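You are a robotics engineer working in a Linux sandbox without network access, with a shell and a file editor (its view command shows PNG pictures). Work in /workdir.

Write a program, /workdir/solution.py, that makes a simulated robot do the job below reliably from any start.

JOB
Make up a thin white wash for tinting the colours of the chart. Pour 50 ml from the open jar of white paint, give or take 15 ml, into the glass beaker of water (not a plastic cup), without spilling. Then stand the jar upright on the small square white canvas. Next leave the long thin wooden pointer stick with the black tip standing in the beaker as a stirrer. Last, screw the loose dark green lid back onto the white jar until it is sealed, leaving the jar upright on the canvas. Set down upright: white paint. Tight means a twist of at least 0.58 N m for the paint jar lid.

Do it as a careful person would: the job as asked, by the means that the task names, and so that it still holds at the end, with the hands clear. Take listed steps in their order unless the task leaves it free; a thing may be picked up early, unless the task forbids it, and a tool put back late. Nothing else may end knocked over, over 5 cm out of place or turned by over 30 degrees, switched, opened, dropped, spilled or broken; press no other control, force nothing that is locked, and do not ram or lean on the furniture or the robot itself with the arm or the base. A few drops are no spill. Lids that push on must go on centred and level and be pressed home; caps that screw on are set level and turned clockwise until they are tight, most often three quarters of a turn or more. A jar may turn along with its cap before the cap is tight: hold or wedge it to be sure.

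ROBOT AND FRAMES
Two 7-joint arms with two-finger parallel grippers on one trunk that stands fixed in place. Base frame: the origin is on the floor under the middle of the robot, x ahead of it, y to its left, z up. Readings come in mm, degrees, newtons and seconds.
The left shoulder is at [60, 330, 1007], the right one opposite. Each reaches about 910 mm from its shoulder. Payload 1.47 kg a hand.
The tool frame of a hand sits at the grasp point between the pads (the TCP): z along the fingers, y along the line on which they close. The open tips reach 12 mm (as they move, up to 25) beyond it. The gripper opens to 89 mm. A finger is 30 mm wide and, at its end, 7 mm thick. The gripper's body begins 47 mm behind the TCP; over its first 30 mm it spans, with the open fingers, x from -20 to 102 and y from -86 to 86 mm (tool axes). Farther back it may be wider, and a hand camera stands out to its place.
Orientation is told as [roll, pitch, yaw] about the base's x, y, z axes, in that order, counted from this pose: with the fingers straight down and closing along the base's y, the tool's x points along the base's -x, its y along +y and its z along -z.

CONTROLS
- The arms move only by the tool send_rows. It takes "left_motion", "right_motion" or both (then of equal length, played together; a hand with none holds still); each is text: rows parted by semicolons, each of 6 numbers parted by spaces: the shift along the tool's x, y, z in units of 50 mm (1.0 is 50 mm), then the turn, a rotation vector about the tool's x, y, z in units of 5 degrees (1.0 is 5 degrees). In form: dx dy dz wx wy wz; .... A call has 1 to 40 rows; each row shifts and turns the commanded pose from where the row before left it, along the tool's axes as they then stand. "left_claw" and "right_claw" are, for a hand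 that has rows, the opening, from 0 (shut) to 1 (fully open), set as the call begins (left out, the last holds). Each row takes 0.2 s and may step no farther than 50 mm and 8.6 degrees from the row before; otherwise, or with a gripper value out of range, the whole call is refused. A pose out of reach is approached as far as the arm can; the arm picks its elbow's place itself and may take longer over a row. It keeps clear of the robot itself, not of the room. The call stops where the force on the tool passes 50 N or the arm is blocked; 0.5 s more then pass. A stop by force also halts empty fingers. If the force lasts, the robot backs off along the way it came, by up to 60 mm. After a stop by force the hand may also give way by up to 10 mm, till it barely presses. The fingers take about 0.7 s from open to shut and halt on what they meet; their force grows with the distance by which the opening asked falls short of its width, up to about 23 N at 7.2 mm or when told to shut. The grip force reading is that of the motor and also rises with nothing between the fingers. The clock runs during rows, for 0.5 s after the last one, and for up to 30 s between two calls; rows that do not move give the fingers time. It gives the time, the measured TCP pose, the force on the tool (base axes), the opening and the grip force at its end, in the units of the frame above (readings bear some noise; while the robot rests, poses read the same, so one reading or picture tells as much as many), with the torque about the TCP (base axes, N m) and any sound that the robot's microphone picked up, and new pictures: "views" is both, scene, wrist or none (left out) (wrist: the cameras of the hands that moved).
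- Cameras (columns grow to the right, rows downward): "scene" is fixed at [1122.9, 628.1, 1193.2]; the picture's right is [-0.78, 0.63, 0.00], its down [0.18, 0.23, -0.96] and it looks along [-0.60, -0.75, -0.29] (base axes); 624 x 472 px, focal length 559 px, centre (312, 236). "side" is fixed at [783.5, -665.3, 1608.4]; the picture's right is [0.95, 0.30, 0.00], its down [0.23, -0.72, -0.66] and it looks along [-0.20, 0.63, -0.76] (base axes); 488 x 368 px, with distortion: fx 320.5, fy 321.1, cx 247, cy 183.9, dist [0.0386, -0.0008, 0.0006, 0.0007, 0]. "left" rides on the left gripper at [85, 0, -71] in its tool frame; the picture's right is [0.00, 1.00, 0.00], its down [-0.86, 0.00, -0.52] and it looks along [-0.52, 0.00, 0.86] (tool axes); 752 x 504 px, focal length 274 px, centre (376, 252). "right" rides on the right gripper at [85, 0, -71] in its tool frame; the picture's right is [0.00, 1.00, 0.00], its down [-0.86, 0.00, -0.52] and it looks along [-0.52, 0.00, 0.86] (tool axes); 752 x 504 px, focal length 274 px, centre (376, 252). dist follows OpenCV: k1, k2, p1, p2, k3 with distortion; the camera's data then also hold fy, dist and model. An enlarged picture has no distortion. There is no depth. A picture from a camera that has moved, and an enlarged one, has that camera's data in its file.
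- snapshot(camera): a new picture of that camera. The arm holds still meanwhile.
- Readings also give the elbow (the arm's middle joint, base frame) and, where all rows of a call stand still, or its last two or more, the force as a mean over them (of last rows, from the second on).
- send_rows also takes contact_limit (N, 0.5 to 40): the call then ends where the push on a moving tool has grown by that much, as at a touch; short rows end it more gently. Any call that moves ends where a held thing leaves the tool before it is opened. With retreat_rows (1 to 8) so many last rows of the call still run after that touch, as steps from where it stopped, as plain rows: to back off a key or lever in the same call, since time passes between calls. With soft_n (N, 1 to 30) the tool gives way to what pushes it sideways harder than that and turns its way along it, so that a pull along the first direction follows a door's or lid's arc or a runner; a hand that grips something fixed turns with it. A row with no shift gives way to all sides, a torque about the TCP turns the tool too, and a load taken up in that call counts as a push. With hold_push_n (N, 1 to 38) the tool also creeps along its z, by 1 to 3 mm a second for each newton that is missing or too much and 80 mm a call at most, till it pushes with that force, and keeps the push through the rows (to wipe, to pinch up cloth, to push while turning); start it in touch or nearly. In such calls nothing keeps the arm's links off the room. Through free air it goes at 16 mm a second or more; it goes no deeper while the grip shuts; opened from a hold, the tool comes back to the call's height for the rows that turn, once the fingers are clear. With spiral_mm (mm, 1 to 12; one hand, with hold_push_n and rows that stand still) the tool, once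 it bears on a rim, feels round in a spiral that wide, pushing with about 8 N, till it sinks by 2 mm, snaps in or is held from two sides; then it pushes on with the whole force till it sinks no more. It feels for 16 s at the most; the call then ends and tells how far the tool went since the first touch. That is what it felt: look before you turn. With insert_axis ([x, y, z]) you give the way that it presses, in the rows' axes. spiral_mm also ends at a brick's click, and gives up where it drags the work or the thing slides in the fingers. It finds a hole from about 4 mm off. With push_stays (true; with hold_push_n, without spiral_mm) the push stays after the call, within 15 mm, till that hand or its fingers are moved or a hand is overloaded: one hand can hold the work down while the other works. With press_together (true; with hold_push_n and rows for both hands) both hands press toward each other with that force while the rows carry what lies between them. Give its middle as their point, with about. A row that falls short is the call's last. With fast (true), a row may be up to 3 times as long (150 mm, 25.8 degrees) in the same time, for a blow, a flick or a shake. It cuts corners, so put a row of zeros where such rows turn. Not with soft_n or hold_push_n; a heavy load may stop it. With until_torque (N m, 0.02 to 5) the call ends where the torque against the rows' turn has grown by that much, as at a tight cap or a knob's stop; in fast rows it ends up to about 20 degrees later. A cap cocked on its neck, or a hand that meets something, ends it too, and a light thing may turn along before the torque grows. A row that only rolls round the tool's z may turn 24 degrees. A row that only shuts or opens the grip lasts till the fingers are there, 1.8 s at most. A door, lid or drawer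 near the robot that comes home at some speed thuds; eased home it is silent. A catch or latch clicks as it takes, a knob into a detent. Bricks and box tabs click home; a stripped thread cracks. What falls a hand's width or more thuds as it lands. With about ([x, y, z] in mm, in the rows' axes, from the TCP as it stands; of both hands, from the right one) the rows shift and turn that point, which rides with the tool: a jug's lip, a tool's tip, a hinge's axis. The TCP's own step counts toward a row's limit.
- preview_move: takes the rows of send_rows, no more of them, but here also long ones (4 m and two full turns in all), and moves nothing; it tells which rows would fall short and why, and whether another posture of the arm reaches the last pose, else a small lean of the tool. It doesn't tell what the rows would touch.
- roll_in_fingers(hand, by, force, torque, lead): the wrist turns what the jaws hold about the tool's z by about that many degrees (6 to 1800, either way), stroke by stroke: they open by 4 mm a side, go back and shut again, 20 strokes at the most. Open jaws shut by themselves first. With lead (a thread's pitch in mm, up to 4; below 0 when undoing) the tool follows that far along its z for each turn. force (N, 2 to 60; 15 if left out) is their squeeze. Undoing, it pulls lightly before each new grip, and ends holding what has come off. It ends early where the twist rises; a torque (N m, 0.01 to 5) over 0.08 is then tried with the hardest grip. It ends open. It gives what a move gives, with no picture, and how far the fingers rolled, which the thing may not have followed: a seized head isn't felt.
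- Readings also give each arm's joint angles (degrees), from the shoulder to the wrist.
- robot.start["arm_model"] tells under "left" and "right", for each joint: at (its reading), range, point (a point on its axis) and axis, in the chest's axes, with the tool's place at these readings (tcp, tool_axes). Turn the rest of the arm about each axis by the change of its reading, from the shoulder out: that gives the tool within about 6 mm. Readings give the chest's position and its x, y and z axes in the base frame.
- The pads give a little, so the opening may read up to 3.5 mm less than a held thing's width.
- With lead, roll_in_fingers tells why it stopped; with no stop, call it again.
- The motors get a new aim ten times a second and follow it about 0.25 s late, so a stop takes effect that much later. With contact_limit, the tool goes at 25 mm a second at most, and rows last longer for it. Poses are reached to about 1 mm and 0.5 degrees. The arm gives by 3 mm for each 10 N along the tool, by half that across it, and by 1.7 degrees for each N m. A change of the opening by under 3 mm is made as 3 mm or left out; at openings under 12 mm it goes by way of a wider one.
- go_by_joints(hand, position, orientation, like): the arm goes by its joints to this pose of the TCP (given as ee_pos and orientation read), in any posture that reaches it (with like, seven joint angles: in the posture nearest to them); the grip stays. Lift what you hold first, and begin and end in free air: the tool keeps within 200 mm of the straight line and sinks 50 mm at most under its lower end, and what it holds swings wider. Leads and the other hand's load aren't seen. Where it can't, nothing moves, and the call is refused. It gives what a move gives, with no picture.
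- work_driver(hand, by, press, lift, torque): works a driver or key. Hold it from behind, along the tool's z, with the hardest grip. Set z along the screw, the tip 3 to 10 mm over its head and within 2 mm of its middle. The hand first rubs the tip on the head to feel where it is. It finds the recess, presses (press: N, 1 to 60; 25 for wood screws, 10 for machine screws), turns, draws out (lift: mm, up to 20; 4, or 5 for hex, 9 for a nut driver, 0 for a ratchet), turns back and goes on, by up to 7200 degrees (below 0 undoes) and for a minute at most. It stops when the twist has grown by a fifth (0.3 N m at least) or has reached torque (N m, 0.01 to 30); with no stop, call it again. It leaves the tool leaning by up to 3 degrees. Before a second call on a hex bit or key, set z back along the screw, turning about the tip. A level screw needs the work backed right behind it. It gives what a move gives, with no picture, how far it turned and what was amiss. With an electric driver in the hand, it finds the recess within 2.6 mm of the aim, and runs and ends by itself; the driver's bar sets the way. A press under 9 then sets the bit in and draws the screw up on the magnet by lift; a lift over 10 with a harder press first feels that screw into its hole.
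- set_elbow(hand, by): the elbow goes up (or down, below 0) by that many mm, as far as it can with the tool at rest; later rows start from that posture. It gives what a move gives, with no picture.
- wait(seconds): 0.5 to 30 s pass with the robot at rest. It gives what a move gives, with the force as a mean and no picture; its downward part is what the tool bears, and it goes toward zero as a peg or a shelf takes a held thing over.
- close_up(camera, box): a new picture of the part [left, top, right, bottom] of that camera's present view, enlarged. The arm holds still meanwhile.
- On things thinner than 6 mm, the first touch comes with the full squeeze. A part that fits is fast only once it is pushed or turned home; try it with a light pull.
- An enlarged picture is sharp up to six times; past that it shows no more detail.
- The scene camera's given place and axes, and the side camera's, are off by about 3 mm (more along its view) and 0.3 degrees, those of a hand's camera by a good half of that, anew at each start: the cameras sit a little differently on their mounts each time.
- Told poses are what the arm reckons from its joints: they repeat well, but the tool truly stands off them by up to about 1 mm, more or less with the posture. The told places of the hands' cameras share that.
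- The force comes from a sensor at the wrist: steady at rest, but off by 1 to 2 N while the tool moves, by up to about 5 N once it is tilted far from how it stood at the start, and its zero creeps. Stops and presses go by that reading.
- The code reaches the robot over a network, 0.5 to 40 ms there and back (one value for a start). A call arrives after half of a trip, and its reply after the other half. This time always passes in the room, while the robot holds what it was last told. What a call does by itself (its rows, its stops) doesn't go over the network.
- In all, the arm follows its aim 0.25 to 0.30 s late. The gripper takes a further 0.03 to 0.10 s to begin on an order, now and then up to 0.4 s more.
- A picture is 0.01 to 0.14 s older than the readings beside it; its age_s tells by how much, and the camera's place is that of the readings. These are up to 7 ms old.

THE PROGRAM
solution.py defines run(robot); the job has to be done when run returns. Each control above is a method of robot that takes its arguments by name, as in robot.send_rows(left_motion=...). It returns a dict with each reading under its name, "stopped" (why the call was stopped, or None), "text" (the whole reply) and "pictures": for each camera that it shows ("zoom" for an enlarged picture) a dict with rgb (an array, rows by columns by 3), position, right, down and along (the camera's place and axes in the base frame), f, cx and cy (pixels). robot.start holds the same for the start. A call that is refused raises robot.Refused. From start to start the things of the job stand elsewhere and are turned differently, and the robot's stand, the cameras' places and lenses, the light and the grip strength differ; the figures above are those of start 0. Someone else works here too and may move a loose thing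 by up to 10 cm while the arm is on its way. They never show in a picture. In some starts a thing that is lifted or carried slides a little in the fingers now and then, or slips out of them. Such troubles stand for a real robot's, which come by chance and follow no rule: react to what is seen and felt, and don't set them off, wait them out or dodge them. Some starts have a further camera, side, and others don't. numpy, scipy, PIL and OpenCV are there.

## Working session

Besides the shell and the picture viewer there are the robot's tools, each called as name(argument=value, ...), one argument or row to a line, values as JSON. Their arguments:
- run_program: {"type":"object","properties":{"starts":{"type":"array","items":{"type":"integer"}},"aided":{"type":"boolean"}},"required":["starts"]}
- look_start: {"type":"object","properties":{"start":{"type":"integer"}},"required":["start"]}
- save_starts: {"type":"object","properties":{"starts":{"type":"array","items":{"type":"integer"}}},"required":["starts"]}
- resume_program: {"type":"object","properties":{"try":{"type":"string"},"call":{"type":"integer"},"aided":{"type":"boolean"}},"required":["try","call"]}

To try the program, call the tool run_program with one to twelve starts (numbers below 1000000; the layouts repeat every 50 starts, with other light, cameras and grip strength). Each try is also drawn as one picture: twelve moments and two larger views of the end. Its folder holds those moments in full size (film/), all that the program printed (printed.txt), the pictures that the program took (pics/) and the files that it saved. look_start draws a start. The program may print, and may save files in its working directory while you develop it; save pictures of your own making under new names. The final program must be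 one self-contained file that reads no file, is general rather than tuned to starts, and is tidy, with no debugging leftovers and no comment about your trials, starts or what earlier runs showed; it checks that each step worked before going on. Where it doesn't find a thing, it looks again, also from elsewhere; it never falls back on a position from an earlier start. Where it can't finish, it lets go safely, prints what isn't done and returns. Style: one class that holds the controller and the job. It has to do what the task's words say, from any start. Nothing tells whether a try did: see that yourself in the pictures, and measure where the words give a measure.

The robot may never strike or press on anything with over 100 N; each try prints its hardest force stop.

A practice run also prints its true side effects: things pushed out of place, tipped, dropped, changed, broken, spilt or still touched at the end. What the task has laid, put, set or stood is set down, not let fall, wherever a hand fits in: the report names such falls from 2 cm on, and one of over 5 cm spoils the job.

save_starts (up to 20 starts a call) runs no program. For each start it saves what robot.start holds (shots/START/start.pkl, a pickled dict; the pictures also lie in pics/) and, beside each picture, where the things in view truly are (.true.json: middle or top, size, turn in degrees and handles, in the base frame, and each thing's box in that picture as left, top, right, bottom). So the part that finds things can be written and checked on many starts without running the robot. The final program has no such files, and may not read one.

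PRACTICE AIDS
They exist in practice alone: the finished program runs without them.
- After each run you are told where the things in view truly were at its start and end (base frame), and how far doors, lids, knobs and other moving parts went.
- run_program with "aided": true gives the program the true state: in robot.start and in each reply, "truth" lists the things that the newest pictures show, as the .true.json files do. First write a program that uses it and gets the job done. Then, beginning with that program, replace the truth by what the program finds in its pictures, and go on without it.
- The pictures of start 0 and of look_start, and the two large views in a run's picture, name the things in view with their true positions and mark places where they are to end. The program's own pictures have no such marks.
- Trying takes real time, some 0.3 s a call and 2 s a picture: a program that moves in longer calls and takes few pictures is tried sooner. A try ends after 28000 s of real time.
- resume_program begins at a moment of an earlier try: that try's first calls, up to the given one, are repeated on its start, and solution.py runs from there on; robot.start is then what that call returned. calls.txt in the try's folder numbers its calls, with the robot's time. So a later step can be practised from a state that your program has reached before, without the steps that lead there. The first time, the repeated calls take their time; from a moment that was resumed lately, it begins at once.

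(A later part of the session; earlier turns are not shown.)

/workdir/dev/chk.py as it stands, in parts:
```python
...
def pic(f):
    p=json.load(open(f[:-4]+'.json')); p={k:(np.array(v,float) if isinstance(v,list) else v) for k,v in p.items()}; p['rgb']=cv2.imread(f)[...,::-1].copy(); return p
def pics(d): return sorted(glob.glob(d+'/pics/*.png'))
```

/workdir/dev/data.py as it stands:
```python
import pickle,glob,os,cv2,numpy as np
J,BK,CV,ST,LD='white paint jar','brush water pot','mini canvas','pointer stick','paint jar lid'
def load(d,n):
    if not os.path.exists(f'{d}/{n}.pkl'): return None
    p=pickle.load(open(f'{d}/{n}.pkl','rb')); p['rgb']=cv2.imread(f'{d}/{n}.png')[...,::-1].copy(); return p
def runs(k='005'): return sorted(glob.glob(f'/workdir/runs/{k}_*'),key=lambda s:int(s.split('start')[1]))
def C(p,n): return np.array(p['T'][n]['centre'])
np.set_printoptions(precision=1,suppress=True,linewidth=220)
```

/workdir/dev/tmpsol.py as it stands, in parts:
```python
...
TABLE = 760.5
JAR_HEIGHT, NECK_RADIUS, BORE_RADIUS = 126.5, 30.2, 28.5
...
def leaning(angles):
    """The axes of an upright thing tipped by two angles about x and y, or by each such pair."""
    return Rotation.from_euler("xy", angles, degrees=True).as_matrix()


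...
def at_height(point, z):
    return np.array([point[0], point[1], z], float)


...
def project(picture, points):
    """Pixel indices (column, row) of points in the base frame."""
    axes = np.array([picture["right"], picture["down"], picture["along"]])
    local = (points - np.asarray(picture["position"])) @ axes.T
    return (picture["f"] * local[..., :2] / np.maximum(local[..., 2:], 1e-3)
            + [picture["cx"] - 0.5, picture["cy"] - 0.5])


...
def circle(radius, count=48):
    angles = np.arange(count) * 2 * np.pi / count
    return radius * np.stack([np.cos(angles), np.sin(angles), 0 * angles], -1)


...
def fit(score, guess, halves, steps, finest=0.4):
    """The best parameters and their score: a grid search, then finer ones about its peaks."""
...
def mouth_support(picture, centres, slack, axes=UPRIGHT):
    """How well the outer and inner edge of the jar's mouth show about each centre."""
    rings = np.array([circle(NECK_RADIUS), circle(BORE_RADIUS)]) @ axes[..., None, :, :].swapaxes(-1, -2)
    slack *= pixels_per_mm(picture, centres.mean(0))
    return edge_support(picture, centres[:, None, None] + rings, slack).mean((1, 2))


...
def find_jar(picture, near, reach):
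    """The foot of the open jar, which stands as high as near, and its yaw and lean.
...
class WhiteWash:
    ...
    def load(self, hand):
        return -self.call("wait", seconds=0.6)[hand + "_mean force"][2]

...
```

```bash
cd /workdir; sed -n 520,800p dev/job.py
```

```text
            seen = self.confirm("beaker", "right", beaker, 110)
            self.park("right")
        return seen[0]

    def add_stirrer(self):
        def pose(tip, height):
            return tip + height * Z - axes @ HELD_TIP, axes

        beaker, _ = self.search("beaker", "left")
        if self.stirrer_stands(beaker):
            return
        heading = heading_of(beaker - self.shoulder["left"]) + 25  # keeps the wrist off its stops
        axes = facing(heading, -5)  # the stick's weight then draws it into the fingers
        self.take_stick(beaker)
        self.swing("left", heading)
        self.carry("left", *pose(FREE_SPOT, 30))
        beaker = self.beaker_past_stick(beaker)
        for tip in (FREE_SPOT, beaker):
            self.carry("left", *pose(tip, 135))
        self.trail["left"].append(self.aim["left"])
        foot = beaker - 16 * toward(heading)
        if self.lower("left", *pose(foot, 55)) or not self.lower("left", *pose(foot, -12), force=2.5):
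            raise RuntimeError("the stick did not get to the bottom of the beaker")

        grip = self.aim["left"][0] + 3 * Z - foot
        leans = [turn(toward(heading + 90), angle) for angle in range(2, 27, 2)]
        self.follow("left", [(foot + lean @ grip, lean @ axes) for lean in leans], contact_limit=4)
        self.follow("left", [], claw=0.4, rest=3)
        self.withdraw("left")
        if not self.stirrer_stands(beaker):
            raise RuntimeError("the stick does not stand in the beaker")

    # ---- step 4: the lid

    def lift_lid(self):
        """Lifts the lid by its very middle. Returns the hand, and whether the lid is upside down."""
        lid, _ = self.search("lid", "right", TABLE + LID_HEIGHT)
        hand = "right" if lid[1] < 50 else "left"
        arm, away = heading_of(lid - self.shoulder[hand]), heading_of(lid - self.jar)
        swing = np.clip(wrap(away - arm), -155, 155)  # the gripper's narrow side is toward the jar
        axes, crosswise = facing(arm + swing, 90), facing(arm + swing - np.copysign(90, swing), 90)
        self.travel(hand, at_height(lid, CLEAR_HEIGHT), axes)
        lid, _ = self.confirm("lid", hand, lid, 110)
        overturned = lid_is_overturned(self.look(hand, lid, 70), lid)
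        self.move(hand, lid + 24 * Z, axes)
        if self.lower(hand, lid + 1.5 * Z, axes):
            raise RuntimeError("the fingers did not get down round the lid")
        self.grasp(hand, "lid", 64, 72)
        if apart(lid, self.jar) < TURNING_ROOM:
            clear = at_height(self.jar + TURNING_ROOM * toward(away), lid[2])
            for stop in (lid + 6 * Z, clear + 6 * Z, clear + 1.5 * Z):
                self.move(hand, stop, axes, step=15)
            lid = clear

        # The fingers centre the lid only along the line on which they close, so they close twice.
        self.release(hand)
        self.move(hand, lid + 1.5 * Z, crosswise)
        self.grasp(hand, "lid", 64, 72)
        self.carry(hand, at_height(lid, CLEAR_HEIGHT), crosswise, step=18)
        return hand, overturned

    def pass_lid(self, giver):
        """Hands the lid over, fingertips to fingertips, so that the other hand has its far side."""
        def pose(hand, gap, tilt):
            side = np.sign(self.shoulder[hand][1])
            return MEETING + side * gap * Y, turn(X, -side * tilt) @ facing(45, 90)

        taker = OTHER[giver]
        self.swing(giver, 45)
        self.carry(giver, *pose(giver, 12, 0))
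        self.carry(giver, *pose(giver, 12, 90))
        self.travel(taker, *pose(taker, 190, 0))
        self.move(taker, *pose(taker, 90, 90))
        self.move(taker, *pose(taker, 12, 90), step=12)
        self.grasp(taker, "lid", 64, 72)
        self.release(giver)
        self.move(giver, *pose(giver, 90, 90))
        self.move(giver, *pose(giver, 190, 0))
        self.park(giver)
        self.move(taker, *pose(taker, 12, 0))

    def take_lid(self):
        """Gets the lid into the right hand, top up, laying it down anew if need be."""
        for _ in range(3):
            hand, overturned = self.lift_lid()
            if hand == "right" and not overturned:
                return
            if overturned:
                self.pass_lid(hand)
                hand = OTHER[hand]
            self.lay_down(hand, at_height(MEETING, TABLE + LID_HEIGHT), 45)
        raise RuntimeError("the lid does not lie top up")

    def twist(self, angle, **options):
        """Turns the right hand clockwise about its own axis. True if the twist ended that."""
        place, axes = self.aim["right"]
        angles = np.linspace(0, angle, int(abs(angle) / 6) + 2)[1:]
        stopped = self.follow("right", [(place, turn(Z, -each) @ axes) for each in angles], **options)
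        self.lid_turn += wrap(heading_of(axes[:, 0]) - heading_of(self.pose("right")[1][:, 0]))
        return stopped

    def start_lid(self):
        """Sets the lid on the jar's neck and turns it into the thread."""
        self.take_lid()
        heading = self.jar_heading + 120
        axes = facing(heading, 90)
        self.swing("right", heading)
        self.carry("right", at_height(self.jar - 62 * toward(heading), CLEAR_HEIGHT), axes)

        # Lid and mouth are measured in one picture, so the camera's error drops out.
        picture, (place, _) = self.look("right"), self.pose("right")
        lid, lid_score = fit(partial(lid_support, picture), place - 5 * Z, (10, 6, 10), (2, 2, 2), 0.25)
        mouth, mouth_score = fit(partial(mouth_support, picture), self.jar + JAR_HEIGHT * Z,
                                 (16, 16, 8), (2, 2, 2), 0.25)
        if lid_score < 0.22 or mouth_score < 0.4:
            raise RuntimeError("the lid or the jar's mouth is not where it should be")
        seated = place + mouth + 5.5 * Z - lid
        self.carry("right", seated + 42 * Z, axes)
        for aim in (seated, *(seated + circle(1.7, 6))):
            self.move("right", aim + 23 * Z, axes, rest=1)
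            if self.lower("right", aim - 10 * Z, axes, 6) and self.pose("right")[0][2] < aim[2] + 6:
                break
        else:
            raise RuntimeError("the lid did not go onto the neck")
        self.trail["right"] = []
        self.jar, self.lid_turn = at_height(self.pose("right")[0], CANVAS_TOP), 0.0
        self.follow("right", [], rest=3, hold_push_n=10)
        self.twist(130, hold_push_n=10)
        self.release("right")
        self.move("right", at_height(self.jar, CLEAR_HEIGHT), self.aim["right"][1])

    def hold_jar(self):
        """Takes the jar's body between the level left fingers, with the tips if it is far."""
        way, axes = toward(self.jar_heading), facing(self.jar_heading, -2)
        short = max(18, apart(self.jar, self.shoulder["left"]) - LEVEL_REACH)
        place = self.jar - short * way + 60 * Z
        self.travel("left", place - 75 * way + 52 * Z, axes)
        self.move("left", place - 60 * way, axes)
        self.move("left", place, axes, step=12)
        self.grasp("left", "jar", 45, 86)

    def tighten_lid(self):
        """One stroke of the right hand while the left holds the jar. Returns the twist reached."""
        axes = facing(self.jar_heading + 70, 90)
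        self.travel("right", at_height(self.jar, CLEAR_HEIGHT), axes)
        lid, _ = self.confirm("lid", "right", self.jar + CLOSED_HEIGHT * Z, 200)
        if apart(lid, self.jar) > 6:
            self.jar = at_height(lid, CANVAS_TOP)
        grip = self.jar + (CLOSED_HEIGHT + 2.5) * Z
        self.move("right", grip + 22 * Z, axes)
        if self.lower("right", grip, axes):
            raise RuntimeError("the fingers did not get down round the lid")
        zero, last, torque = self.readings["right_torque"][2], 0.0, 0.0
        self.grasp("right", "lid", 64, 72)
        self.hold_jar()
        if self.twist(160, hold_push_n=6, until_torque=0.25):
            for _ in range(14):
                self.twist(2.5, rest=2)
                reading = self.readings["right_torque"][2] - zero
                torque, last = max(torque, min(last, reading)), reading  # a lone peak does not count
                if torque >= AIMED_TORQUE:
                    break
            self.twist(-2)
        self.release("left")
        self.release("right")
        self.withdraw("left")
        self.withdraw("right")
        return torque

    def close_jar(self):
        lid = self.sight("lid", "right", self.jar + CLOSED_HEIGHT * Z, 170, 60)
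        if lid:
            self.jar = at_height(lid[0], CANVAS_TOP)
        else:
            self.jar, _ = self.search("jar", "right", CANVAS_TOP)
            self.start_lid()
        self.lid_torque = self.tighten_lid()
        if self.lid_torque < 1.1 * SEALED_TORQUE:
            raise RuntimeError(f"the lid took a twist of only {self.lid_torque:.2f} N m")
        if self.lid_turn < 180:
            raise RuntimeError(f"the lid jammed after only {self.lid_turn:.0f} degrees")
        self.confirm("lid", "right", self.jar + CLOSED_HEIGHT * Z, 170)

    # ---- tidying up

    def push_canvas(self, canvas):
        """Pushes the canvas home by its edge, or by a corner that nests between the fingertips."""
        heading = heading_of(self.canvas_home - canvas)
        way, axes = toward(heading), facing(heading, 30)
        start = at_height(canvas - 88 * way, TABLE + 27)
        end = at_height(self.canvas_home - 70 * way, TABLE + 27)
        self.travel("right", start - 50 * way + 150 * Z, axes)
        self.move("right", start + 22 * Z, axes, claw=0.8)
        if self.lower("right", start, axes) or self.lower("right", end, axes, force=15):
            raise RuntimeError("something is in the way of the canvas")
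        self.move("right", end - 25 * axes[:, 2], axes)
        self.withdraw("right")

    def return_canvas(self):
        for _ in range(3):
            lid, _ = self.search("lid", "right", CANVAS_TOP + CLOSED_HEIGHT)
            canvas, _ = self.confirm("canvas under the jar", "right", at_height(lid, CANVAS_TOP), 130)
            if self.canvas_home is None or apart(canvas, self.canvas_home) < 36:
                return
            self.push_canvas(canvas)
        raise RuntimeError("the canvas does not go back to its place")

    # ---- the whole job

    def succeeds(self, action):
        try:
            action()
        except (RuntimeError, self.robot.Refused) as trouble:
            print(f"{action.__name__}: {trouble}")
            return False
        return True

    def clear_hands(self):
        """Sets down whatever is held and parks both arms, the empty one first."""
        for hand in sorted(OTHER, key=lambda hand: len(self.trail[hand])):
            self.put_back(hand)

    def attempt(self, step):
        for _ in range(TRIES):
            if self.succeeds(step):
                return True
            if not any(self.succeeds(self.clear_hands) for _ in range(3)):
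                break
        return False

    def run(self):
        steps = {"bring the arms over the table": self.clear_hands,
                 "pour the paint into the beaker": self.pour_paint,
                 "stand the jar on the canvas": self.stand_jar,
                 "stand the stick in the beaker": self.add_stirrer,
                 "screw the lid on": self.close_jar,
                 "leave the canvas, with the jar on it, in its place": self.return_canvas}
        for done, step in enumerate(steps.values()):
            if not self.attempt(step):
                print("Not done:", "; ".join(list(steps)[done:]))
                return
        if self.poured > DOSE + DOSE_TOLERANCE:
            print(f"Not done as asked: about {self.poured:.0f} ml of paint went into the beaker.")
        else:
            print(f"Done: about {self.poured:.0f} ml poured, the stirrer stands, and the lid took "
                  f"{self.lid_torque:.2f} N m after {self.lid_turn:.0f} degrees.")


def run(robot):
    WhiteWash(robot).run()
```

```bash
cd /workdir; cat dev/vis.py
```

```text
# ------------------------------------------------------------------ vision

def project(picture, points):
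    """Pixel indices (column, row) of points in the base frame."""
    axes = np.array([picture["right"], picture["down"], picture["along"]])
    local = (points - np.asarray(picture["position"])) @ axes.T
    return (picture["f"] * local[..., :2] / np.maximum(local[..., 2:], 1e-3)
            + [picture["cx"] - 0.5, picture["cy"] - 0.5])


def pixels_per_mm(picture, point):
    return picture["f"] / max((point - picture["position"]) @ picture["along"], 40)


def sample(image, pixels):
    """The image's values at pixel indices, zero outside it."""
    flat = np.clip(pixels, -9, 9999).astype(np.float32).reshape(-1, pixels.shape[-2], 2)
    values = cv2.remap(image, flat[..., 0], flat[..., 1], cv2.INTER_LINEAR)
    return values.reshape(pixels.shape[:-1] + image.shape[2:])


def tones(picture, blur):
    """The picture on a log scale, where light and colour cast only shift the values."""
    key = "tones", round(max(blur, 0.7), 1)
    if key not in picture:
        picture[key] = cv2.GaussianBlur(np.log1p(picture["rgb"] / np.float32(25)), (0, 0), key[1])
    return picture[key]


def tones_at(picture, points, blur=1.0):
    return sample(tones(picture, blur), project(picture, points))


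def edge_field(picture, slack, floor):
    """Per pixel, the edge normal as (cos 2a, sin 2a), fading out where the edge is faint."""
    key = "edges", round(slack, 1), floor
    if key not in picture:
        blur = np.clip(0.3 * slack, 0.9, 2.0)
        gy, gx = np.gradient(tones(picture, blur), axis=(0, 1))
        xx, yy, xy = (gx * gx).mean(-1), (gy * gy).mean(-1), (gx * gy).mean(-1)
        field = np.dstack([xx - yy, 2 * xy]) / (xx + yy + np.float32(floor / blur) ** 2)[..., None]
        picture[key] = cv2.GaussianBlur(field, (0, 0), max(0.4 * slack, 0.5))
    return picture[key]


def edge_support(picture, curves, slack, floor=0.04):
    """How well (0 to 1) the picture's edges run along curves, at each of their points."""
    pixels = project(picture, curves)
    du, dv = np.moveaxis(np.gradient(pixels.astype(np.float32), axis=-2), -1, 0)
    cos, sin = np.moveaxis(sample(edge_field(picture, slack, floor), pixels), -1, 0)
    strength = np.hypot(cos, sin) + 1e-6
    agreement = (cos * (dv * dv - du * du) - 2 * sin * du * dv) / (du * du + dv * dv + 1e-6)
    return strength * np.maximum(agreement / strength, 0) ** 6


def circle(radius, count=48):
    angles = np.arange(count) * 2 * np.pi / count
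    return radius * np.stack([np.cos(angles), np.sin(angles), 0 * angles], -1)


def placed(shape, poses, z):
    """A shape's points at every pose (x, y) or (x, y, yaw)."""
    yaw = np.radians(poses[:, 2:3]) if poses.shape[1] > 2 else np.zeros((len(poses), 1))
    flat = (shape[:, 0] + 1j * shape[:, 1]) * np.exp(1j * yaw) + poses[:, :1] + 1j * poses[:, 1:2]
    return np.stack([flat.real, flat.imag, np.broadcast_to(shape[:, 2] + z, flat.shape)], -1)


def flanks(picture, poses, radius, low, high):
    """The two upright lines that bound a cylinder in the picture, at every pose."""
    view = picture["position"][0] - poses[:, 0] + 1j * (picture["position"][1] - poses[:, 1])
    spread = np.arccos(radius / np.maximum(np.abs(view), radius))
    offsets = radius * np.exp(1j * (np.angle(view)[:, None] + np.outer(spread, [-1, 1])))
    feet = np.stack([poses[:, :1] + offsets.real, poses[:, 1:2] + offsets.imag, 0 * offsets.real], -1)
    return feet[:, :, None] + np.outer(np.linspace(low, high, 10), Z)


def grid(halves, steps):
    ticks = [np.arange(-(half // step), half // step + 1) * step for half, step in zip(halves, steps)]
    return np.stack(np.meshgrid(*ticks, indexing="ij"), -1).reshape(-1, len(ticks))


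def fit(score, guess, halves, steps, finest=0.4):
    """The best parameters and their score: a grid search, then finer ones about its peaks."""
    steps = np.array(steps, float)
    candidates = np.asarray(guess, float) + grid(halves, steps)
    while True:
        batches = np.array_split(candidates, len(candidates) // 4000 + 1)
        scores = np.concatenate([score(batch, max(steps[0], 0.8)) for batch in batches])
        if steps[0] <= finest:
            return candidates[np.argmax(scores)], float(scores.max())
        peaks = candidates[np.argsort(-scores)[:40 if steps[0] > 2 else 6]]
        steps /= 2
        candidates = np.unique((peaks[:, None] + grid(steps, steps)).reshape(-1, len(steps)), axis=0)


def mouth_support(picture, centres, slack, axes=UPRIGHT):
    """How well the outer and inner edge of the jar's mouth show about each centre."""
    rings = np.array([circle(NECK_RADIUS), circle(BORE_RADIUS)]) @ axes[..., None, :, :].swapaxes(-1, -2)
    slack *= pixels_per_mm(picture, centres.mean(0))
    return edge_support(picture, centres[:, None, None] + rings, slack).mean((1, 2))


def jar_yaw(picture, foot, lean):
    """The heading of one of the jar's four faces, and how well its outline shows."""
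    ring = circle(1, 72)
    section = ring / (np.abs(ring) ** 3.1).sum(-1, keepdims=True) ** (1 / 3.1)
    body = np.vstack([half * section + height * Z for height, half in JAR_PROFILE])
    scale = pixels_per_mm(picture, foot + 60 * Z)
    shifts = grid((2, 2, 2), (1, 1, 2))
    scores = []
    for yaw in range(0, 90, 3):
        points = foot + body @ (lean @ turn(Z, yaw)).T
        hull = cv2.convexHull(project(picture, points).astype(np.float32), returnPoints=False).ravel()
        corners = points[np.r_[hull, hull[0]]]
        length = np.r_[0, np.cumsum(np.linalg.norm(np.diff(project(picture, corners), axis=0), axis=1))]
        outline = interpolate.interp1d(length, corners, axis=0)(np.linspace(0, length[-1], 150))
        scores.append(edge_support(picture, outline + shifts[:, None], 1.5 * scale, 0.06).mean(-1).max())
    return 3.0 * np.argmax(ndimage.gaussian_filter1d(scores, 1, mode="wrap")), max(scores)


def find_jar(picture, near, reach):
    """The foot of the open jar, which stands as high as near, and its yaw and lean.

    It shows as a white lip round a shaded mouth.
    """
    white = np.percentile(tones(picture, 1).min(-1), 95)

    def score(mouths, slack, lean=UPRIGHT):
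        lip = tones_at(picture, mouths[:, None] + circle((NECK_RADIUS + BORE_RADIUS) / 2, 16))
        inside = tones_at(picture, mouths[:, None] + circle(18, 8))
        shoulder = tones_at(picture, mouths[:, None] + circle(33, 16) - 31 * Z)
        paleness = np.minimum(lip.min(-1).mean(-1), shoulder.min(-1).mean(-1) + 0.3) - white
        pale = np.clip(2.4 + paleness / 0.35, 0, 1)
        hollow = np.clip(0.5 + (lip.mean((1, 2)) - inside.mean((1, 2))) / 0.3, 0, 1)
        grey = np.clip(1.8 - np.ptp(inside, axis=-1).mean(-1) / 0.25, 0, 1)
        return pale * hollow * grey * mouth_support(picture, mouths, slack, lean)

    def leaning_score(poses, slack):
        return score(poses[:, :3], slack, leaning(poses[:, 3:]))

    def refined(rough, lean):
        mouth, quality = fit(partial(score, lean=lean), rough, (3, 3, 3), (1, 1, 1))
        foot = at_height(mouth - JAR_HEIGHT * lean[:, 2], near[2])
        yaw, outline = jar_yaw(picture, foot, lean)
        return foot, (yaw, lean), quality * min(1, outline / 0.2)

    level, _ = fit(score, near + JAR_HEIGHT * Z, (reach, reach, 0), (4, 4, 3))
    upright, clear = refined(level, UPRIGHT), 0.64
    if upright[2] >= clear:
        return upright
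    guess = *level[:2], near[2] + JAR_HEIGHT + 3, 0, 0  # it may stand with one edge on something
    pose, _ = fit(leaning_score, guess, (20, 20, 0, 10, 10), (4, 4, 1, 5, 5), finest=0.5)
    tipped = refined(pose[:3], leaning(pose[3:]))
    return tipped if tipped[2] >= clear + 0.04 else upright


def fit_held_mouth(picture, mouth, axes):
    """The held jar's mouth, which may have slid far down from where it belongs, and its score."""
    def score(slides, slack):
        return mouth_support(picture, mouth + slides @ axes.T, slack, axes)

    slide, quality = fit(score, (0, 0, -26), (12, 4, 36), (2, 2, 2))
    return mouth + axes @ slide, quality


def find_beaker(picture, near, reach):
    """The foot of the glass beaker, from its rim, its flanks and the surface of its liquid."""
    scale = pixels_per_mm(picture, at_height(near, TABLE + BEAKER_HEIGHT))

    def score(poses, slack):
        rim = placed(circle(RIM_RADIUS), poses, TABLE + BEAKER_HEIGHT)
        total = edge_support(picture, rim, max(slack, 2.5) * scale).mean(-1)
        best = np.argsort(-total)[:300]
        sides = flanks(picture, poses[best], WATER_RADIUS + 1, TABLE + 10, TABLE + 85)
        surfaces = [edge_support(picture, placed(circle(WATER_RADIUS), poses[best], TABLE + depth),
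                                 3 * scale, 0.02).mean(-1) for depth in range(34, 62, 3)]
        total[best] += np.max(surfaces, 0) + 0.5 * edge_support(picture, sides, 3 * scale, 0.02).mean((1, 2))
        return total / 2.5

    pose, quality = fit(score, near[:2], (reach, reach), (4, 4), finest=1)
    return at_height(pose, TABLE), 0.0, quality


def fit_rim(picture, beaker):
    """The middle of the beaker's rim as this picture shows it."""
    slack = 2 * pixels_per_mm(picture, beaker + BEAKER_HEIGHT * Z)

    def score(rims, _):
        return edge_support(picture, rims[:, None] + circle(RIM_RADIUS, 96), slack, 0.05).mean(-1)

    return fit(score, beaker + BEAKER_HEIGHT * Z, (8, 8, 6), (1.6, 1.6, 1))[0]


def read_level(picture, before, rim, low, high):
    """The depth of the beaker's liquid, between low and high.

    At the front of the glass the surface is an edge. At the back it is where
    the picture stops differing from the one before the pour.
    """
    depths = np.arange(25, 76, 0.25)
    rings = (rim + np.outer(depths - BEAKER_HEIGHT, Z))[:, None] + circle(WATER_RADIUS, 96)
    nearness = circle(1, 96) @ toward(heading_of(picture["position"] - rim))
    front, back = np.maximum(nearness, 0), np.maximum(-nearness, 0)
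    edges = edge_support(picture, rings, 4, 0.016)
    if before is None:
        scores = edges @ (front + back)
    else:
        change = tones_at(picture, rings, 1.5) - tones_at(before, rings, 1.5)
        change -= np.median(change[depths > 64][:, nearness < 0], axis=(0, 1))
        changed = np.clip(np.linalg.norm(change, axis=-1) / 0.35, 0, 1)
        scores = edges @ front - 12 * ndimage.gaussian_filter1d(changed @ back, 5, order=1)
    return depths[np.argmax(np.where((depths >= low) & (depths <= high), scores, -np.inf))]


def canvas_edges(poses):
    """Points along the four upper edges of the canvas, at every pose."""
    half = CANVAS_SIDE / 2
    side = np.linspace([half, 5 - half, 0], [half, half - 5, 0], 10)
    square = np.vstack([side @ turn(Z, angle).T for angle in (0, 90, 180, 270)])
    return placed(square, poses, CANVAS_TOP).reshape(len(poses), 4, -1, 3)


def fit_canvas(picture, near, reach):
    """The middle of the canvas's top from its outline alone, which a jar on it may partly hide."""
    scale = pixels_per_mm(picture, at_height(near, CANVAS_TOP))

    def outline(poses, slack):
        return edge_support(picture, canvas_edges(poses), max(slack, 2.5) * scale, 0.1).mean((1, 2))

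    pose, score = fit(outline, (*near[:2], 0), (reach, reach, 45), (3, 3, 4), finest=1)
    return at_height(pose, CANVAS_TOP), pose[2], score


def find_canvas(picture, near, reach):
    """The middle of the bare canvas's top: an even, bright square on the dark table."""
    def contrast(poses, _):
        inside = tones_at(picture, placed(np.vstack([circle(42, 24), circle(20, 8)]), poses, CANVAS_TOP))
        around = tones_at(picture, placed(circle(75, 24), poses, CANVAS_TOP))
        return np.percentile(inside.min(-1), 5, axis=-1) - np.where(around > 0, around, 2).mean((1, 2))

    rough, brightness = fit(contrast, near[:2], (reach, reach), (6, 6), finest=3)
    middle, yaw, score = fit_canvas(picture, rough, 12)
    return middle, yaw, score * min(1, brightness / 0.4)


def canvas_support(picture, middle, yaw):
    """How well the nearer half of the canvas's outline shows, which a jar on it leaves in view."""
    edges = canvas_edges(np.array([[*middle[:2], yaw]]))
    support = edge_support(picture, edges, 2.5 * pixels_per_mm(picture, middle), 0.06)
    return support[(edges - middle) @ (picture["position"] - middle) > 0].mean()


def lid_support(picture, tops, slack):
    """How well a level, dark green lid shows about each middle of its top."""
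    disc = np.vstack([circle(24, 10), circle(12, 5)])
    red, green, blue = np.moveaxis(tones_at(picture, tops[:, None] + disc, 2), -1, 0)
    colour = np.clip(np.minimum(green - red, green - blue + 0.04) / 0.08, 0, 1).mean(-1)
    views = np.c_[0 * tops[:, :2], heading_of((picture["position"] - tops).T)]
    edges = circle(LID_RADIUS - 0.7) - 0.5 * Z, placed(-circle(LID_RADIUS)[17:32], views, -LID_HEIGHT)
    slack = max(slack, 1.2) * pixels_per_mm(picture, tops.mean(0))
    top, foot = (edge_support(picture, tops[:, None] + edge, slack, 0.025).mean(-1) for edge in edges)
    return colour * (0.7 * top + 0.3 * foot)


def find_lid(picture, near, reach):
    """The middle of the lid's top, which lies as high as near."""
    top, quality = fit(partial(lid_support, picture), near, (reach, reach, 0), (4, 4, 0.01))
    return at_height(top, near[2]), 0.0, quality


def lid_is_overturned(picture, top):
    """True if the inner edge of the lid's wall shows, as it does when the hollow side is up."""
    edge = top + circle(LID_BORE_RADIUS)
    return edge_support(picture, edge[None], 0.8 * pixels_per_mm(picture, top)).mean() > 0.22


def wood_support(picture, lines):
    """How well (0 to 1) the stick shows on each line: a thin strip of one even, pale yellow."""
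    across = np.cross(lines[:, -1:] - lines[:, :1], lines - picture["position"])
    across *= (2.5 * STICK_RADIUS) / np.linalg.norm(across, axis=-1, keepdims=True)
    blur = round(1.3 * pixels_per_mm(picture, lines.mean((0, 1))))
    middle, *sides = (tones_at(picture, lines + side * across, blur) for side in (0, -1, 1))
    wood = np.median(middle, axis=1, keepdims=True)
    red, green, blue = np.moveaxis(wood, -1, 0)
    pale_yellow = np.min([(green - blue - 0.05) / 0.1, (red - green + 0.12) / 0.06, (green - 0.5) / 0.4], 0)
    even = np.clip(2 - (middle - wood).std(-1) / 0.045, 0, 1)
    distinct = np.tanh((middle - sides).var(-1).min(0) / 0.065 ** 2)
    return (np.clip(pale_yellow, 0, 1) * even * distinct).mean(-1)


def find_stick(picture, near, reach):
    """The middle of the lying pointer stick and the heading of its black tip."""
    z, half = TABLE + STICK_RADIUS + 0.5, STICK_LENGTH / 2
    shaft = np.outer(np.linspace(5 - half, half - TIP_LENGTH - 5, 16), X)
    tip = np.outer(np.linspace(half - TIP_LENGTH + 2, half - 2, 8), X)

    def score(poses, _):
        total = wood_support(picture, placed(shaft, poses, z))
        shade = [tones_at(picture, placed(tip + side * Y, poses, z)).mean(-1) for side in (0, -9, 9)]
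        wood = tones_at(picture, placed(shaft, poses, z)).mean((1, 2))[:, None]
        black = np.clip((wood - shade[0]) / 0.7, 0, 1) + np.clip((np.minimum(*shade[1:]) - shade[0]) / 0.5, 0, 1)
        return total * (0.6 + 0.2 * black.mean(-1))

    def piece(poses, _):
        return wood_support(picture, placed(np.outer(np.linspace(-90, 90, 12), X), poses, z))

    trials = []
    for heading in np.arange(0, 180, 2.5):
        offsets = grid((reach, reach), (40, 3)) @ turn(Z, heading)[:2, :2].T
        trials.append(np.c_[near[:2] + offsets, np.full(len(offsets), heading)])
    scores = np.concatenate([piece(poses, 0) for poses in trials])
    found = []
    for x, y, heading in np.vstack(trials)[np.argsort(-scores)[:25]]:
        for flip in (0, 180):
            found += [[*([x, y] + shift * toward(heading)[:2]), heading + flip] for shift in range(-60, 61, 4)]
    found = np.array(found)
    pose, quality = fit(score, found[np.argmax(score(found, 0))], (4, 4, 2), (1, 1, 0.5), finest=0.5)
    return at_height(pose, z), wrap(pose[2]), quality


def stirrer_support(picture, beaker):
    """How well the stick shows leaning in the beaker."""
    line = np.array([-28, 0, 5]) + np.outer(np.linspace(0.65, 2.2, 24), [57, 0, BEAKER_HEIGHT - 5])

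    def score(poses, _):
        return wood_support(picture, placed(line, poses, TABLE))

    away = heading_of(beaker - picture["position"])
    return fit(score, (*beaker[:2], away), (9, 9, 156), (3, 3, 3), finest=1.5)[1]


def in_tool_frame(picture, place, axes):
    """The picture with its camera told in a tool's frame."""
    return {**picture, "position": axes.T @ (picture["position"] - place),
            **{key: axes.T @ picture[key] for key in ("right", "down", "along")}}
```

```bash
cd /workdir; cat dev/lv2.py; cat dev/chk.py; python3 dev/lv2.py 035; ls runs | tail; nproc
```

```text
import sys; sys.path[:0]=['dev','.']
from chk import *
cols=[]
for d in runs(sys.argv[1]):
    s=d.split('start')[1]
    if len(sys.argv)>2 and s not in sys.argv[2:]: continue
    fs=[f for f in pics(d) if 'zoom' in f]; js=[json.load(open(f[:-4]+'.json')) for f in fs]
    P=np.array([j['position'] for j in js]); near=(np.linalg.norm(P[:,None]-P,axis=-1)<1.5)&(P[:,2]<960)
    idx=np.where(near[np.argmax(near.sum(1))])[0]
    if len(idx)<6: continue
    ps=[pic(fs[i]) for i in idx][1:]; b=ps[0]
    h,w=b['rgb'].shape[:2]; ray=b['along']+b['right']*(w/2-b['cx'])/b['f']+b['down']*(h/2-b['cy'])/b['f']
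    c=b['position']+ray*(TABLE+63-b['position'][2])/ray[2]
    rim=fit_rim(b,at_height(c,TABLE)); w0=read_level(b,None,rim,28,52)
    ls=[read_level(p,b,rim,w0-1,w0+24) for p in ps[1:]]
    print(s,'water',w0,[round((l-w0)*ML_PER_MM) for l in ls])
    col=[]
    for p,lv in ((b,w0),(ps[-1],ls[-1])):
        im=p['rgb'][...,::-1].copy()
        for u in project(p,rim+(lv-94)*Z+circle(32.85,16)): cv2.circle(im,tuple(np.round(u).astype(int)),1,(0,0,255),-1)
        c=project(p,rim-50*Z).astype(int); im=np.pad(im,((200,200),(200,200),(0,0)))[c[1]+40:c[1]+360,c[0]+60:c[0]+340].copy()
        cv2.putText(im,f'{s} {lv}',(4,14),0,.5,(0,255,255),1); col.append(im)
    cols.append(np.vstack(col))
while len(cols)%5 and len(cols)>5: cols.append(0*cols[0])
cv2.imwrite('v/a.png',np.vstack([np.hstack(cols[i:i+5]) for i in range(0,len(cols),5)]))
import sys,json; sys.path[:0]=['dev','.']
from data import *; from solution import *
def pic(f):
    p=json.load(open(f[:-4]+'.json')); p={k:(np.array(v,float) if isinstance(v,list) else v) for k,v in p.items()}; p['rgb']=cv2.imread(f)[...,::-1].copy(); return p
def pics(d): return sorted(glob.glob(d+'/pics/*.png'))
245 water 40.5 [2, 2, 2, 1, 1, 5, 11, 22, 35, 48, 54]
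246 water 41.0 [2, 2, 2, 2, 2, 7, 11, 23, 35, 46, 50]
247 water 40.75 [1, 1, 1, 1, 1, 8, 15, 22, 36, 46, 52]
248 water 41.0 [2, 2, 2, 5, 7, 14, 25, 38, 48, 53]
249 water 40.5 [0, 1, 0, 0, 1, 0, 0, 8, 12, 20, 33, 45, 51]
251 water 39.25 [3, 2, 3, 3, 2, 9, 11, 17, 29, 39, 50, 50]
252 water 41.5 [1, 1, 1, 1, 4, 8, 15, 29, 42, 50]
254 water 40.25 [2, 2, 2, 2, 2, 1, 8, 13, 23, 37, 52, 52]
256 water 40.0 [2, 1, 1, 8, 11, 20, 31, 42, 51, 57]
260 water 40.25 [0, 0, 0, 0, 0, 6, 10, 18, 32, 47, 53]
261 water 39.75 [1, 1, 0, 1, 8, 10, 16, 26, 41, 47, 47]
035_start247
035_start248
035_start249
035_start251
035_start252
035_start254
035_start256
035_start260
035_start261
035_start268
2
```

View /workdir/v/a.png

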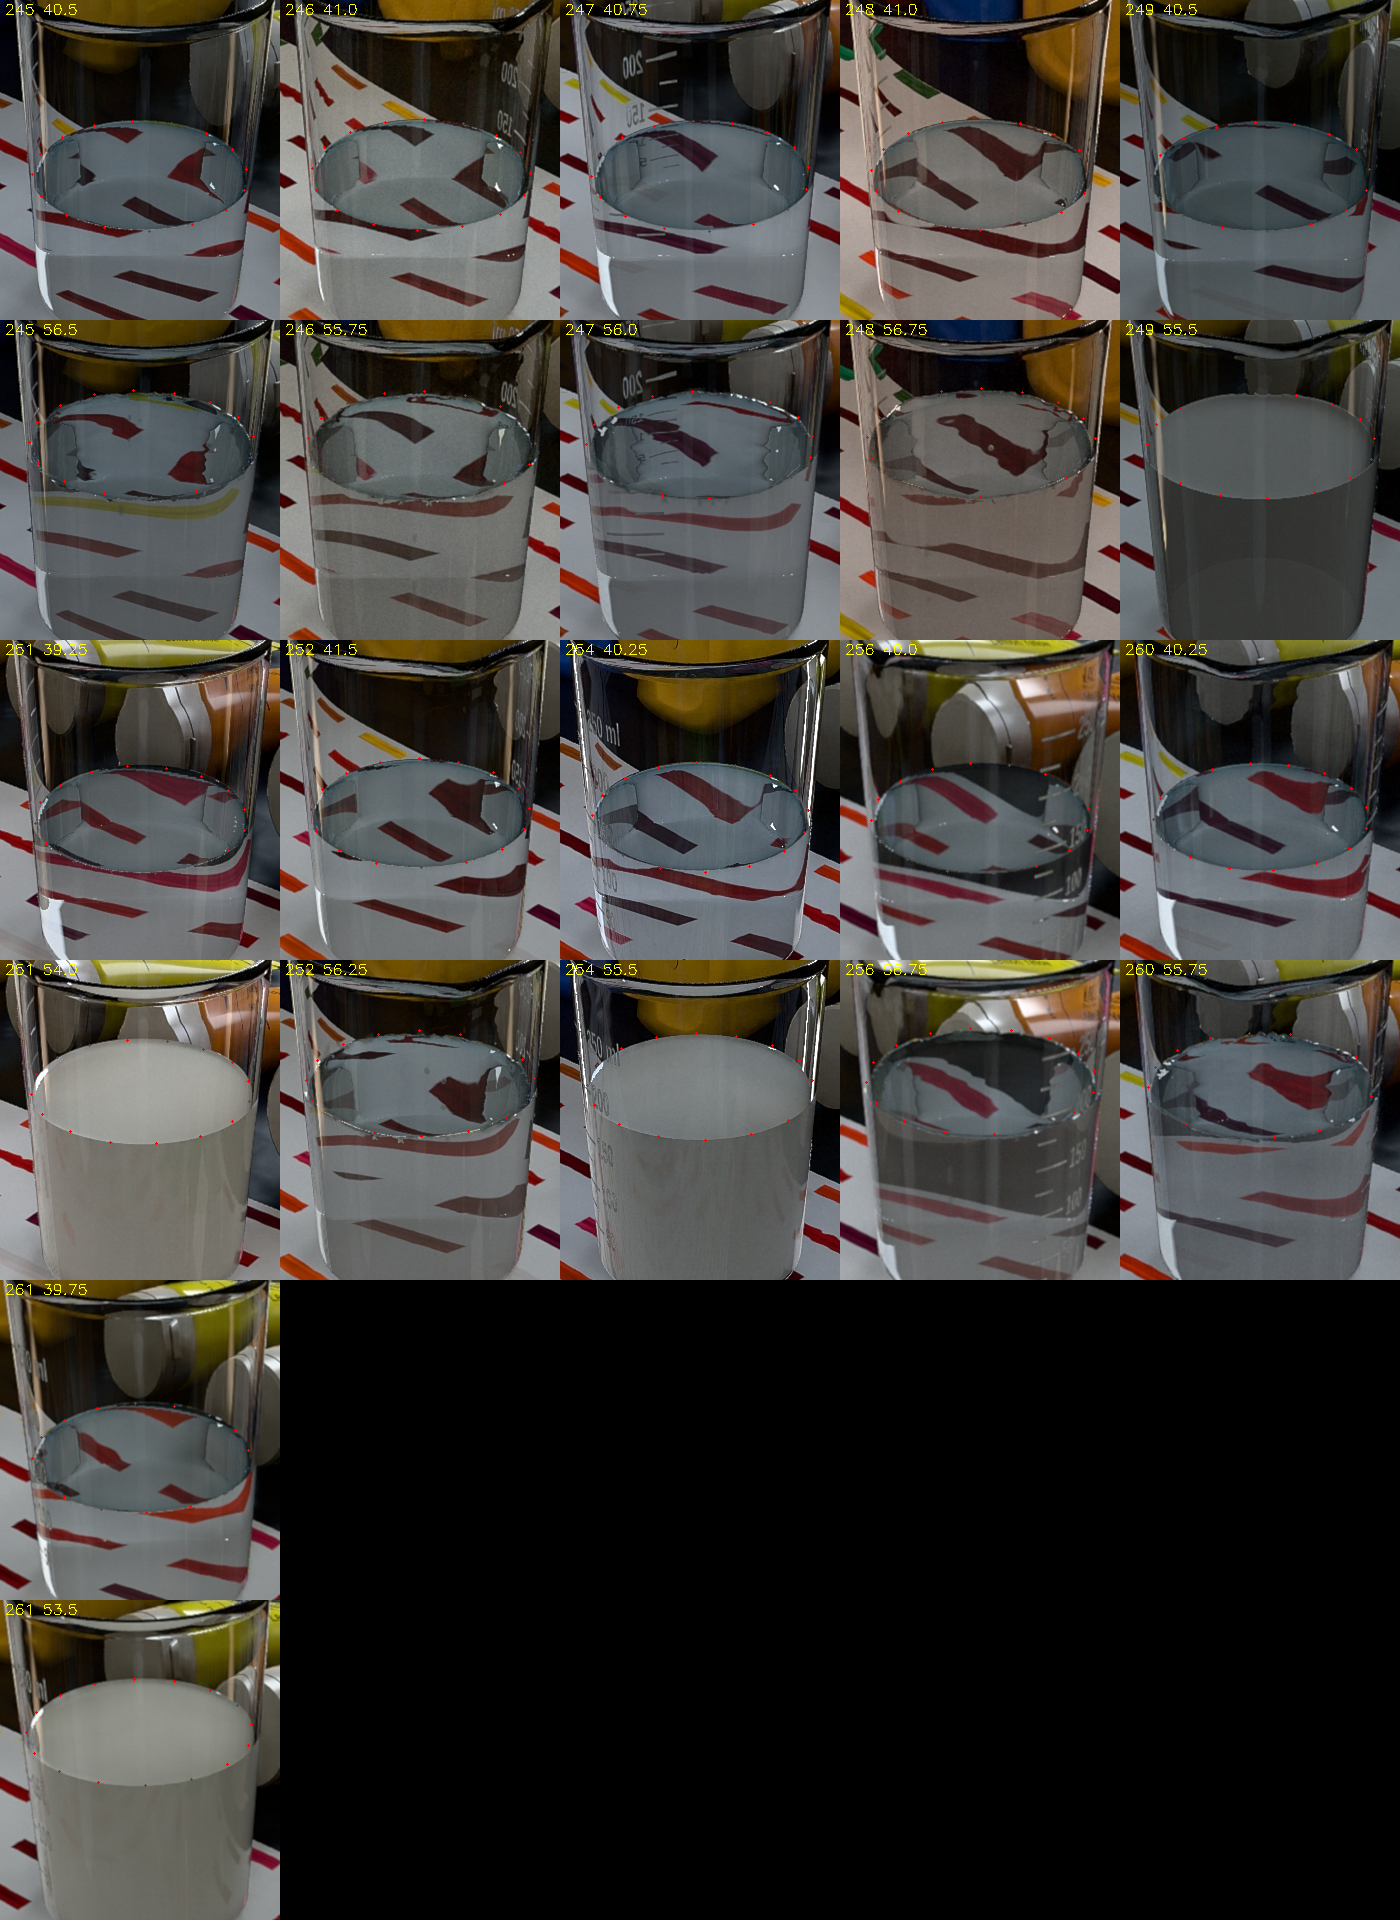

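```bash
cd /workdir; cat runs/035_start268/printed.txt; wc -l runs/035_start268/calls.txt; cut -c1-150 runs/035_start268/calls.txt | sed -n 1,90p; ls runs/035_start268/pics | head -80
```

```text
pour_paint: stopped in row 10 (left hand): the held thing left the tool; the commanded pose is now the measured one
pour_paint: the jar is not where it should be
pour_paint: the jar is not where it should be
pour_paint: the jar is not where it should be
pour_paint: the jar is not where it should be
Not done: pour the paint into the beaker; stand the jar on the canvas; stand the stick in the beaker; screw the lid on; leave the canvas, with the jar on it, in its place
110 runs/035_start268/calls.txt
1 0.8 s send_rows
2 4.8 s go_by_joints
3 5.6 s send_rows
4 9.0 s go_by_joints
5 9.0 s close_up
6 9.5 s close_up
7 9.8 s close_up
8 10.6 s close_up
9 13.2 s go_by_joints
10 13.2 s close_up
11 15.2 s send_rows
12 15.2 s close_up
13 16.5 s send_rows
14 18.2 s send_rows
15 18.3 s snapshot
16 19.6 s wait
17 21.1 s send_rows
18 23.7 s send_rows
19 24.8 s wait
20 24.8 s snapshot
21 27.6 s send_rows
22 28.3 s send_rows
23 29.7 s send_rows
24 31.3 s send_rows
25 32.6 s send_rows
26 34.7 s go_by_joints
27 34.7 s close_up
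28 35.0 s close_up
29 35.3 s close_up
30 36.5 s close_up
31 37.4 s snapshot
32 39.1 s close_up
33 41.8 s go_by_joints
34 41.9 s close_up
35 43.0 s close_up
36 43.9 s snapshot
37 45.2 s close_up
38 47.7 s go_by_joints
39 49.9 s go_by_joints
40 49.9 s close_up
41 52.4 s send_rows
42 52.4 s close_up
43 54.0 s send_rows
44 55.5 s send_rows
45 57.1 s send_rows
46 59.5 s go_by_joints
47 60.3 s send_rows
48 60.3 s close_up
49 60.6 s close_up
50 60.9 s close_up
51 62.0 s close_up
52 62.9 s snapshot
53 64.7 s close_up
54 67.3 s go_by_joints
55 67.3 s close_up
56 68.5 s close_up
57 69.3 s snapshot
58 71.0 s close_up
59 73.6 s go_by_joints
60 75.8 s go_by_joints
61 75.8 s close_up
62 78.3 s send_rows
63 78.3 s close_up
64 79.9 s send_rows
65 81.5 s send_rows
66 83.0 s send_rows
67 85.5 s go_by_joints
68 86.2 s send_rows
69 86.2 s close_up
70 86.6 s close_up
71 86.9 s close_up
72 88.0 s close_up
73 88.9 s snapshot
74 90.6 s close_up
75 93.3 s go_by_joints
76 93.3 s close_up
77 94.5 s close_up
78 95.5 s snapshot
79 97.3 s close_up
80 100.2 s go_by_joints
81 102.4 s go_by_joints
82 102.4 s close_up
83 105.0 s send_rows
84 105.0 s close_up
85 106.8 s send_rows
86 108.4 s send_rows
87 110.0 s send_rows
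88 112.3 s go_by_joints
89 113.0 s send_rows
90 113.0 s close_up
000_left.json
000_left.png
000_right.json
000_right.png
000_scene.json
000_scene.png
000_side.json
000_side.png
006_zoom.json
006_zoom.png
007_zoom.json
007_zoom.png
008_zoom.json
008_zoom.png
009_zoom.json
009_zoom.png
012_zoom.json
012_zoom.png
014_zoom.json
014_zoom.png
018_left.json
018_left.png
024_left.json
024_left.png
032_zoom.json
032_zoom.png
033_zoom.json
033_zoom.png
035_zoom.json
035_zoom.png
036_zoom.json
036_zoom.png
037_right.json
037_right.png
038_zoom.json
038_zoom.png
041_zoom.json
041_zoom.png
042_zoom.json
042_zoom.png
043_right.json
043_right.png
044_zoom.json
044_zoom.png
048_zoom.json
048_zoom.png
050_zoom.json
050_zoom.png
058_zoom.json
058_zoom.png
059_zoom.json
059_zoom.png
060_zoom.json
060_zoom.png
061_zoom.json
061_zoom.png
062_right.json
062_right.png
063_zoom.json
063_zoom.png
066_zoom.json
066_zoom.png
067_zoom.json
067_zoom.png
068_right.json
068_right.png
069_zoom.json
069_zoom.png
073_zoom.json
073_zoom.png
076_zoom.json
076_zoom.png
083_zoom.json
083_zoom.png
084_zoom.json
084_zoom.png
085_zoom.json
085_zoom.png
086_zoom.json
086_zoom.png
```

```bash
cd /workdir; cat > dev/j6.py <<'E'
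exec(open('dev/chk.py').read())
d='runs/035_start268'
print([f for f in glob.glob(d+'/*')])
fs=pics(d)
ims=[]
def centre(p,z):
    h,w=p['rgb'].shape[:2]; ray=p['along']+p['right']*(w/2-p['cx'])/p['f']+p['down']*(h/2-p['cy'])/p['f']
    return p['position']+ray*(z-p['position'][2])/ray[2]
low=[f for f in fs if 'zoom' in f and json.load(open(f[:-4]+'.json'))['position'][2]<1060]
print([f[-12:] for f in low])
for a,b in zip(low[2::2],low[3::2]):
    A,B=pic(a),pic(b)
    near=at_height(centre(A,TABLE+75),TABLE)
    foot,(yaw,lean),s=find_jar(A,near,24)
    print('mid',np.round(foot,1),yaw,np.round(np.degrees(lean[:2,2]),1),round(s,2),'mouth',np.round(foot+JAR_HEIGHT*lean[:,2],1))
    f2,(y2,l2),s2=find_jar(B,foot,24)
    print(' close',np.round(f2,1),y2,np.round(np.degrees(l2[:2,2]),1),round(s2,2))
    m0=foot+JAR_HEIGHT*lean[:,2]+4*Z
    m,q=fit(lambda c,sl: mouth_support(B,c,sl,lean),m0,(12,12,8),(2,2,2))
    print(' close, lean kept',np.round(m,1),round(q,2))
    def both(p,sl): 
        L=leaning(p[:,3:]); return (mouth_support(A,p[:,:3],sl,L)+mouth_support(B,p[:,:3],sl,L))/2
    p,q=fit(both,(*m0,0,0),(6,6,6,12,12),(2,2,2,3,3))
    L=leaning(p[3:]); print(' joint',np.round(p,1),np.round(np.degrees(L[:2,2]),1),round(q,2),'foot',np.round(p[:3]-JAR_HEIGHT*L[:,2],1))
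    if len(ims)<2:
      for P in (A,B):
        im=P['rgb'][...,::-1].copy()
        for u in project(P,m0+circle(NECK_RADIUS,32)@lean.T): cv2.circle(im,tuple(np.round(u).astype(int)),1,(0,0,255),-1)
        for u in project(P,p[:3]+circle(NECK_RADIUS,32)@L.T): cv2.circle(im,tuple(np.round(u).astype(int)),1,(255,0,0),-1)
        ims.append(cv2.resize(im,(600,int(600*im.shape[0]/im.shape[1]))))
h=max(i.shape[0] for i in ims); cv2.imwrite('v/b.png',np.hstack([np.pad(i,((0,h-i.shape[0]),(0,0),(0,0))) for i in ims]))
E
time python3 dev/j6.py
```

```text
['runs/035_start268/film', 'runs/035_start268/calls.txt', 'runs/035_start268/solution.py', 'runs/035_start268/printed.txt', 'runs/035_start268/pics', 'runs/035_start268/film.png']
['012_zoom.png', '014_zoom.png', '048_zoom.png', '050_zoom.png', '073_zoom.png', '076_zoom.png', '098_zoom.png', '101_zoom.png', '123_zoom.png', '125_zoom.png']
mid [737.7 143.9 760.5] 0.0 [ 0.  -8.7] 0.72 mouth [737.7 124.7 885.5]
 close [747.7 131.7 760.5] 57.0 [0. 0.] 0.15
 close, lean kept [737.4 125.4 891.3] 0.67
 joint [736.7 125.4 891.8   8.6   1.1] [ 1.1 -8.6] 0.72 foot [734.2 144.4 766.7]
mid [735.6 142.8 760.5] 0.0 [ 0.6 -8.1] 0.73 mouth [736.9 125.  885.7]
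 close [746.1 131.1 760.5] 57.0 [0. 0.] 0.16
 close, lean kept [736.7 125.  891.5] 0.73
 joint [736.7 125.  891.5   8.2   0.8] [ 0.7 -8.2] 0.74 foot [735.  143.1 766.3]
mid [734.7 141.4 760.5] 0.0 [ 0.6 -7.5] 0.72 mouth [736.1 124.9 885.9]
 close [743.5 131.4 760.5] 63.0 [0. 0.] 0.17
 close, lean kept [736.6 124.9 891.4] 0.71
 joint [736.1 124.9 891.7   8.2   1.1] [ 1.1 -8.2] 0.74 foot [733.7 143.1 766.5]
mid [736.2 141.9 760.5] 3.0 [ 0.  -8.1] 0.68 mouth [736.2 124.  885.7]
 close [744.4 128.9 760.5] 63.0 [0. 0.] 0.17
 close, lean kept [736.7 124.5 891.2] 0.69
 joint [735.7 124.5 891.7   7.9   1.1] [ 1.1 -7.9] 0.74 foot [733.2 141.9 766.4]
real	0m13.885s
user	0m13.425s
sys	0m0.827s
```

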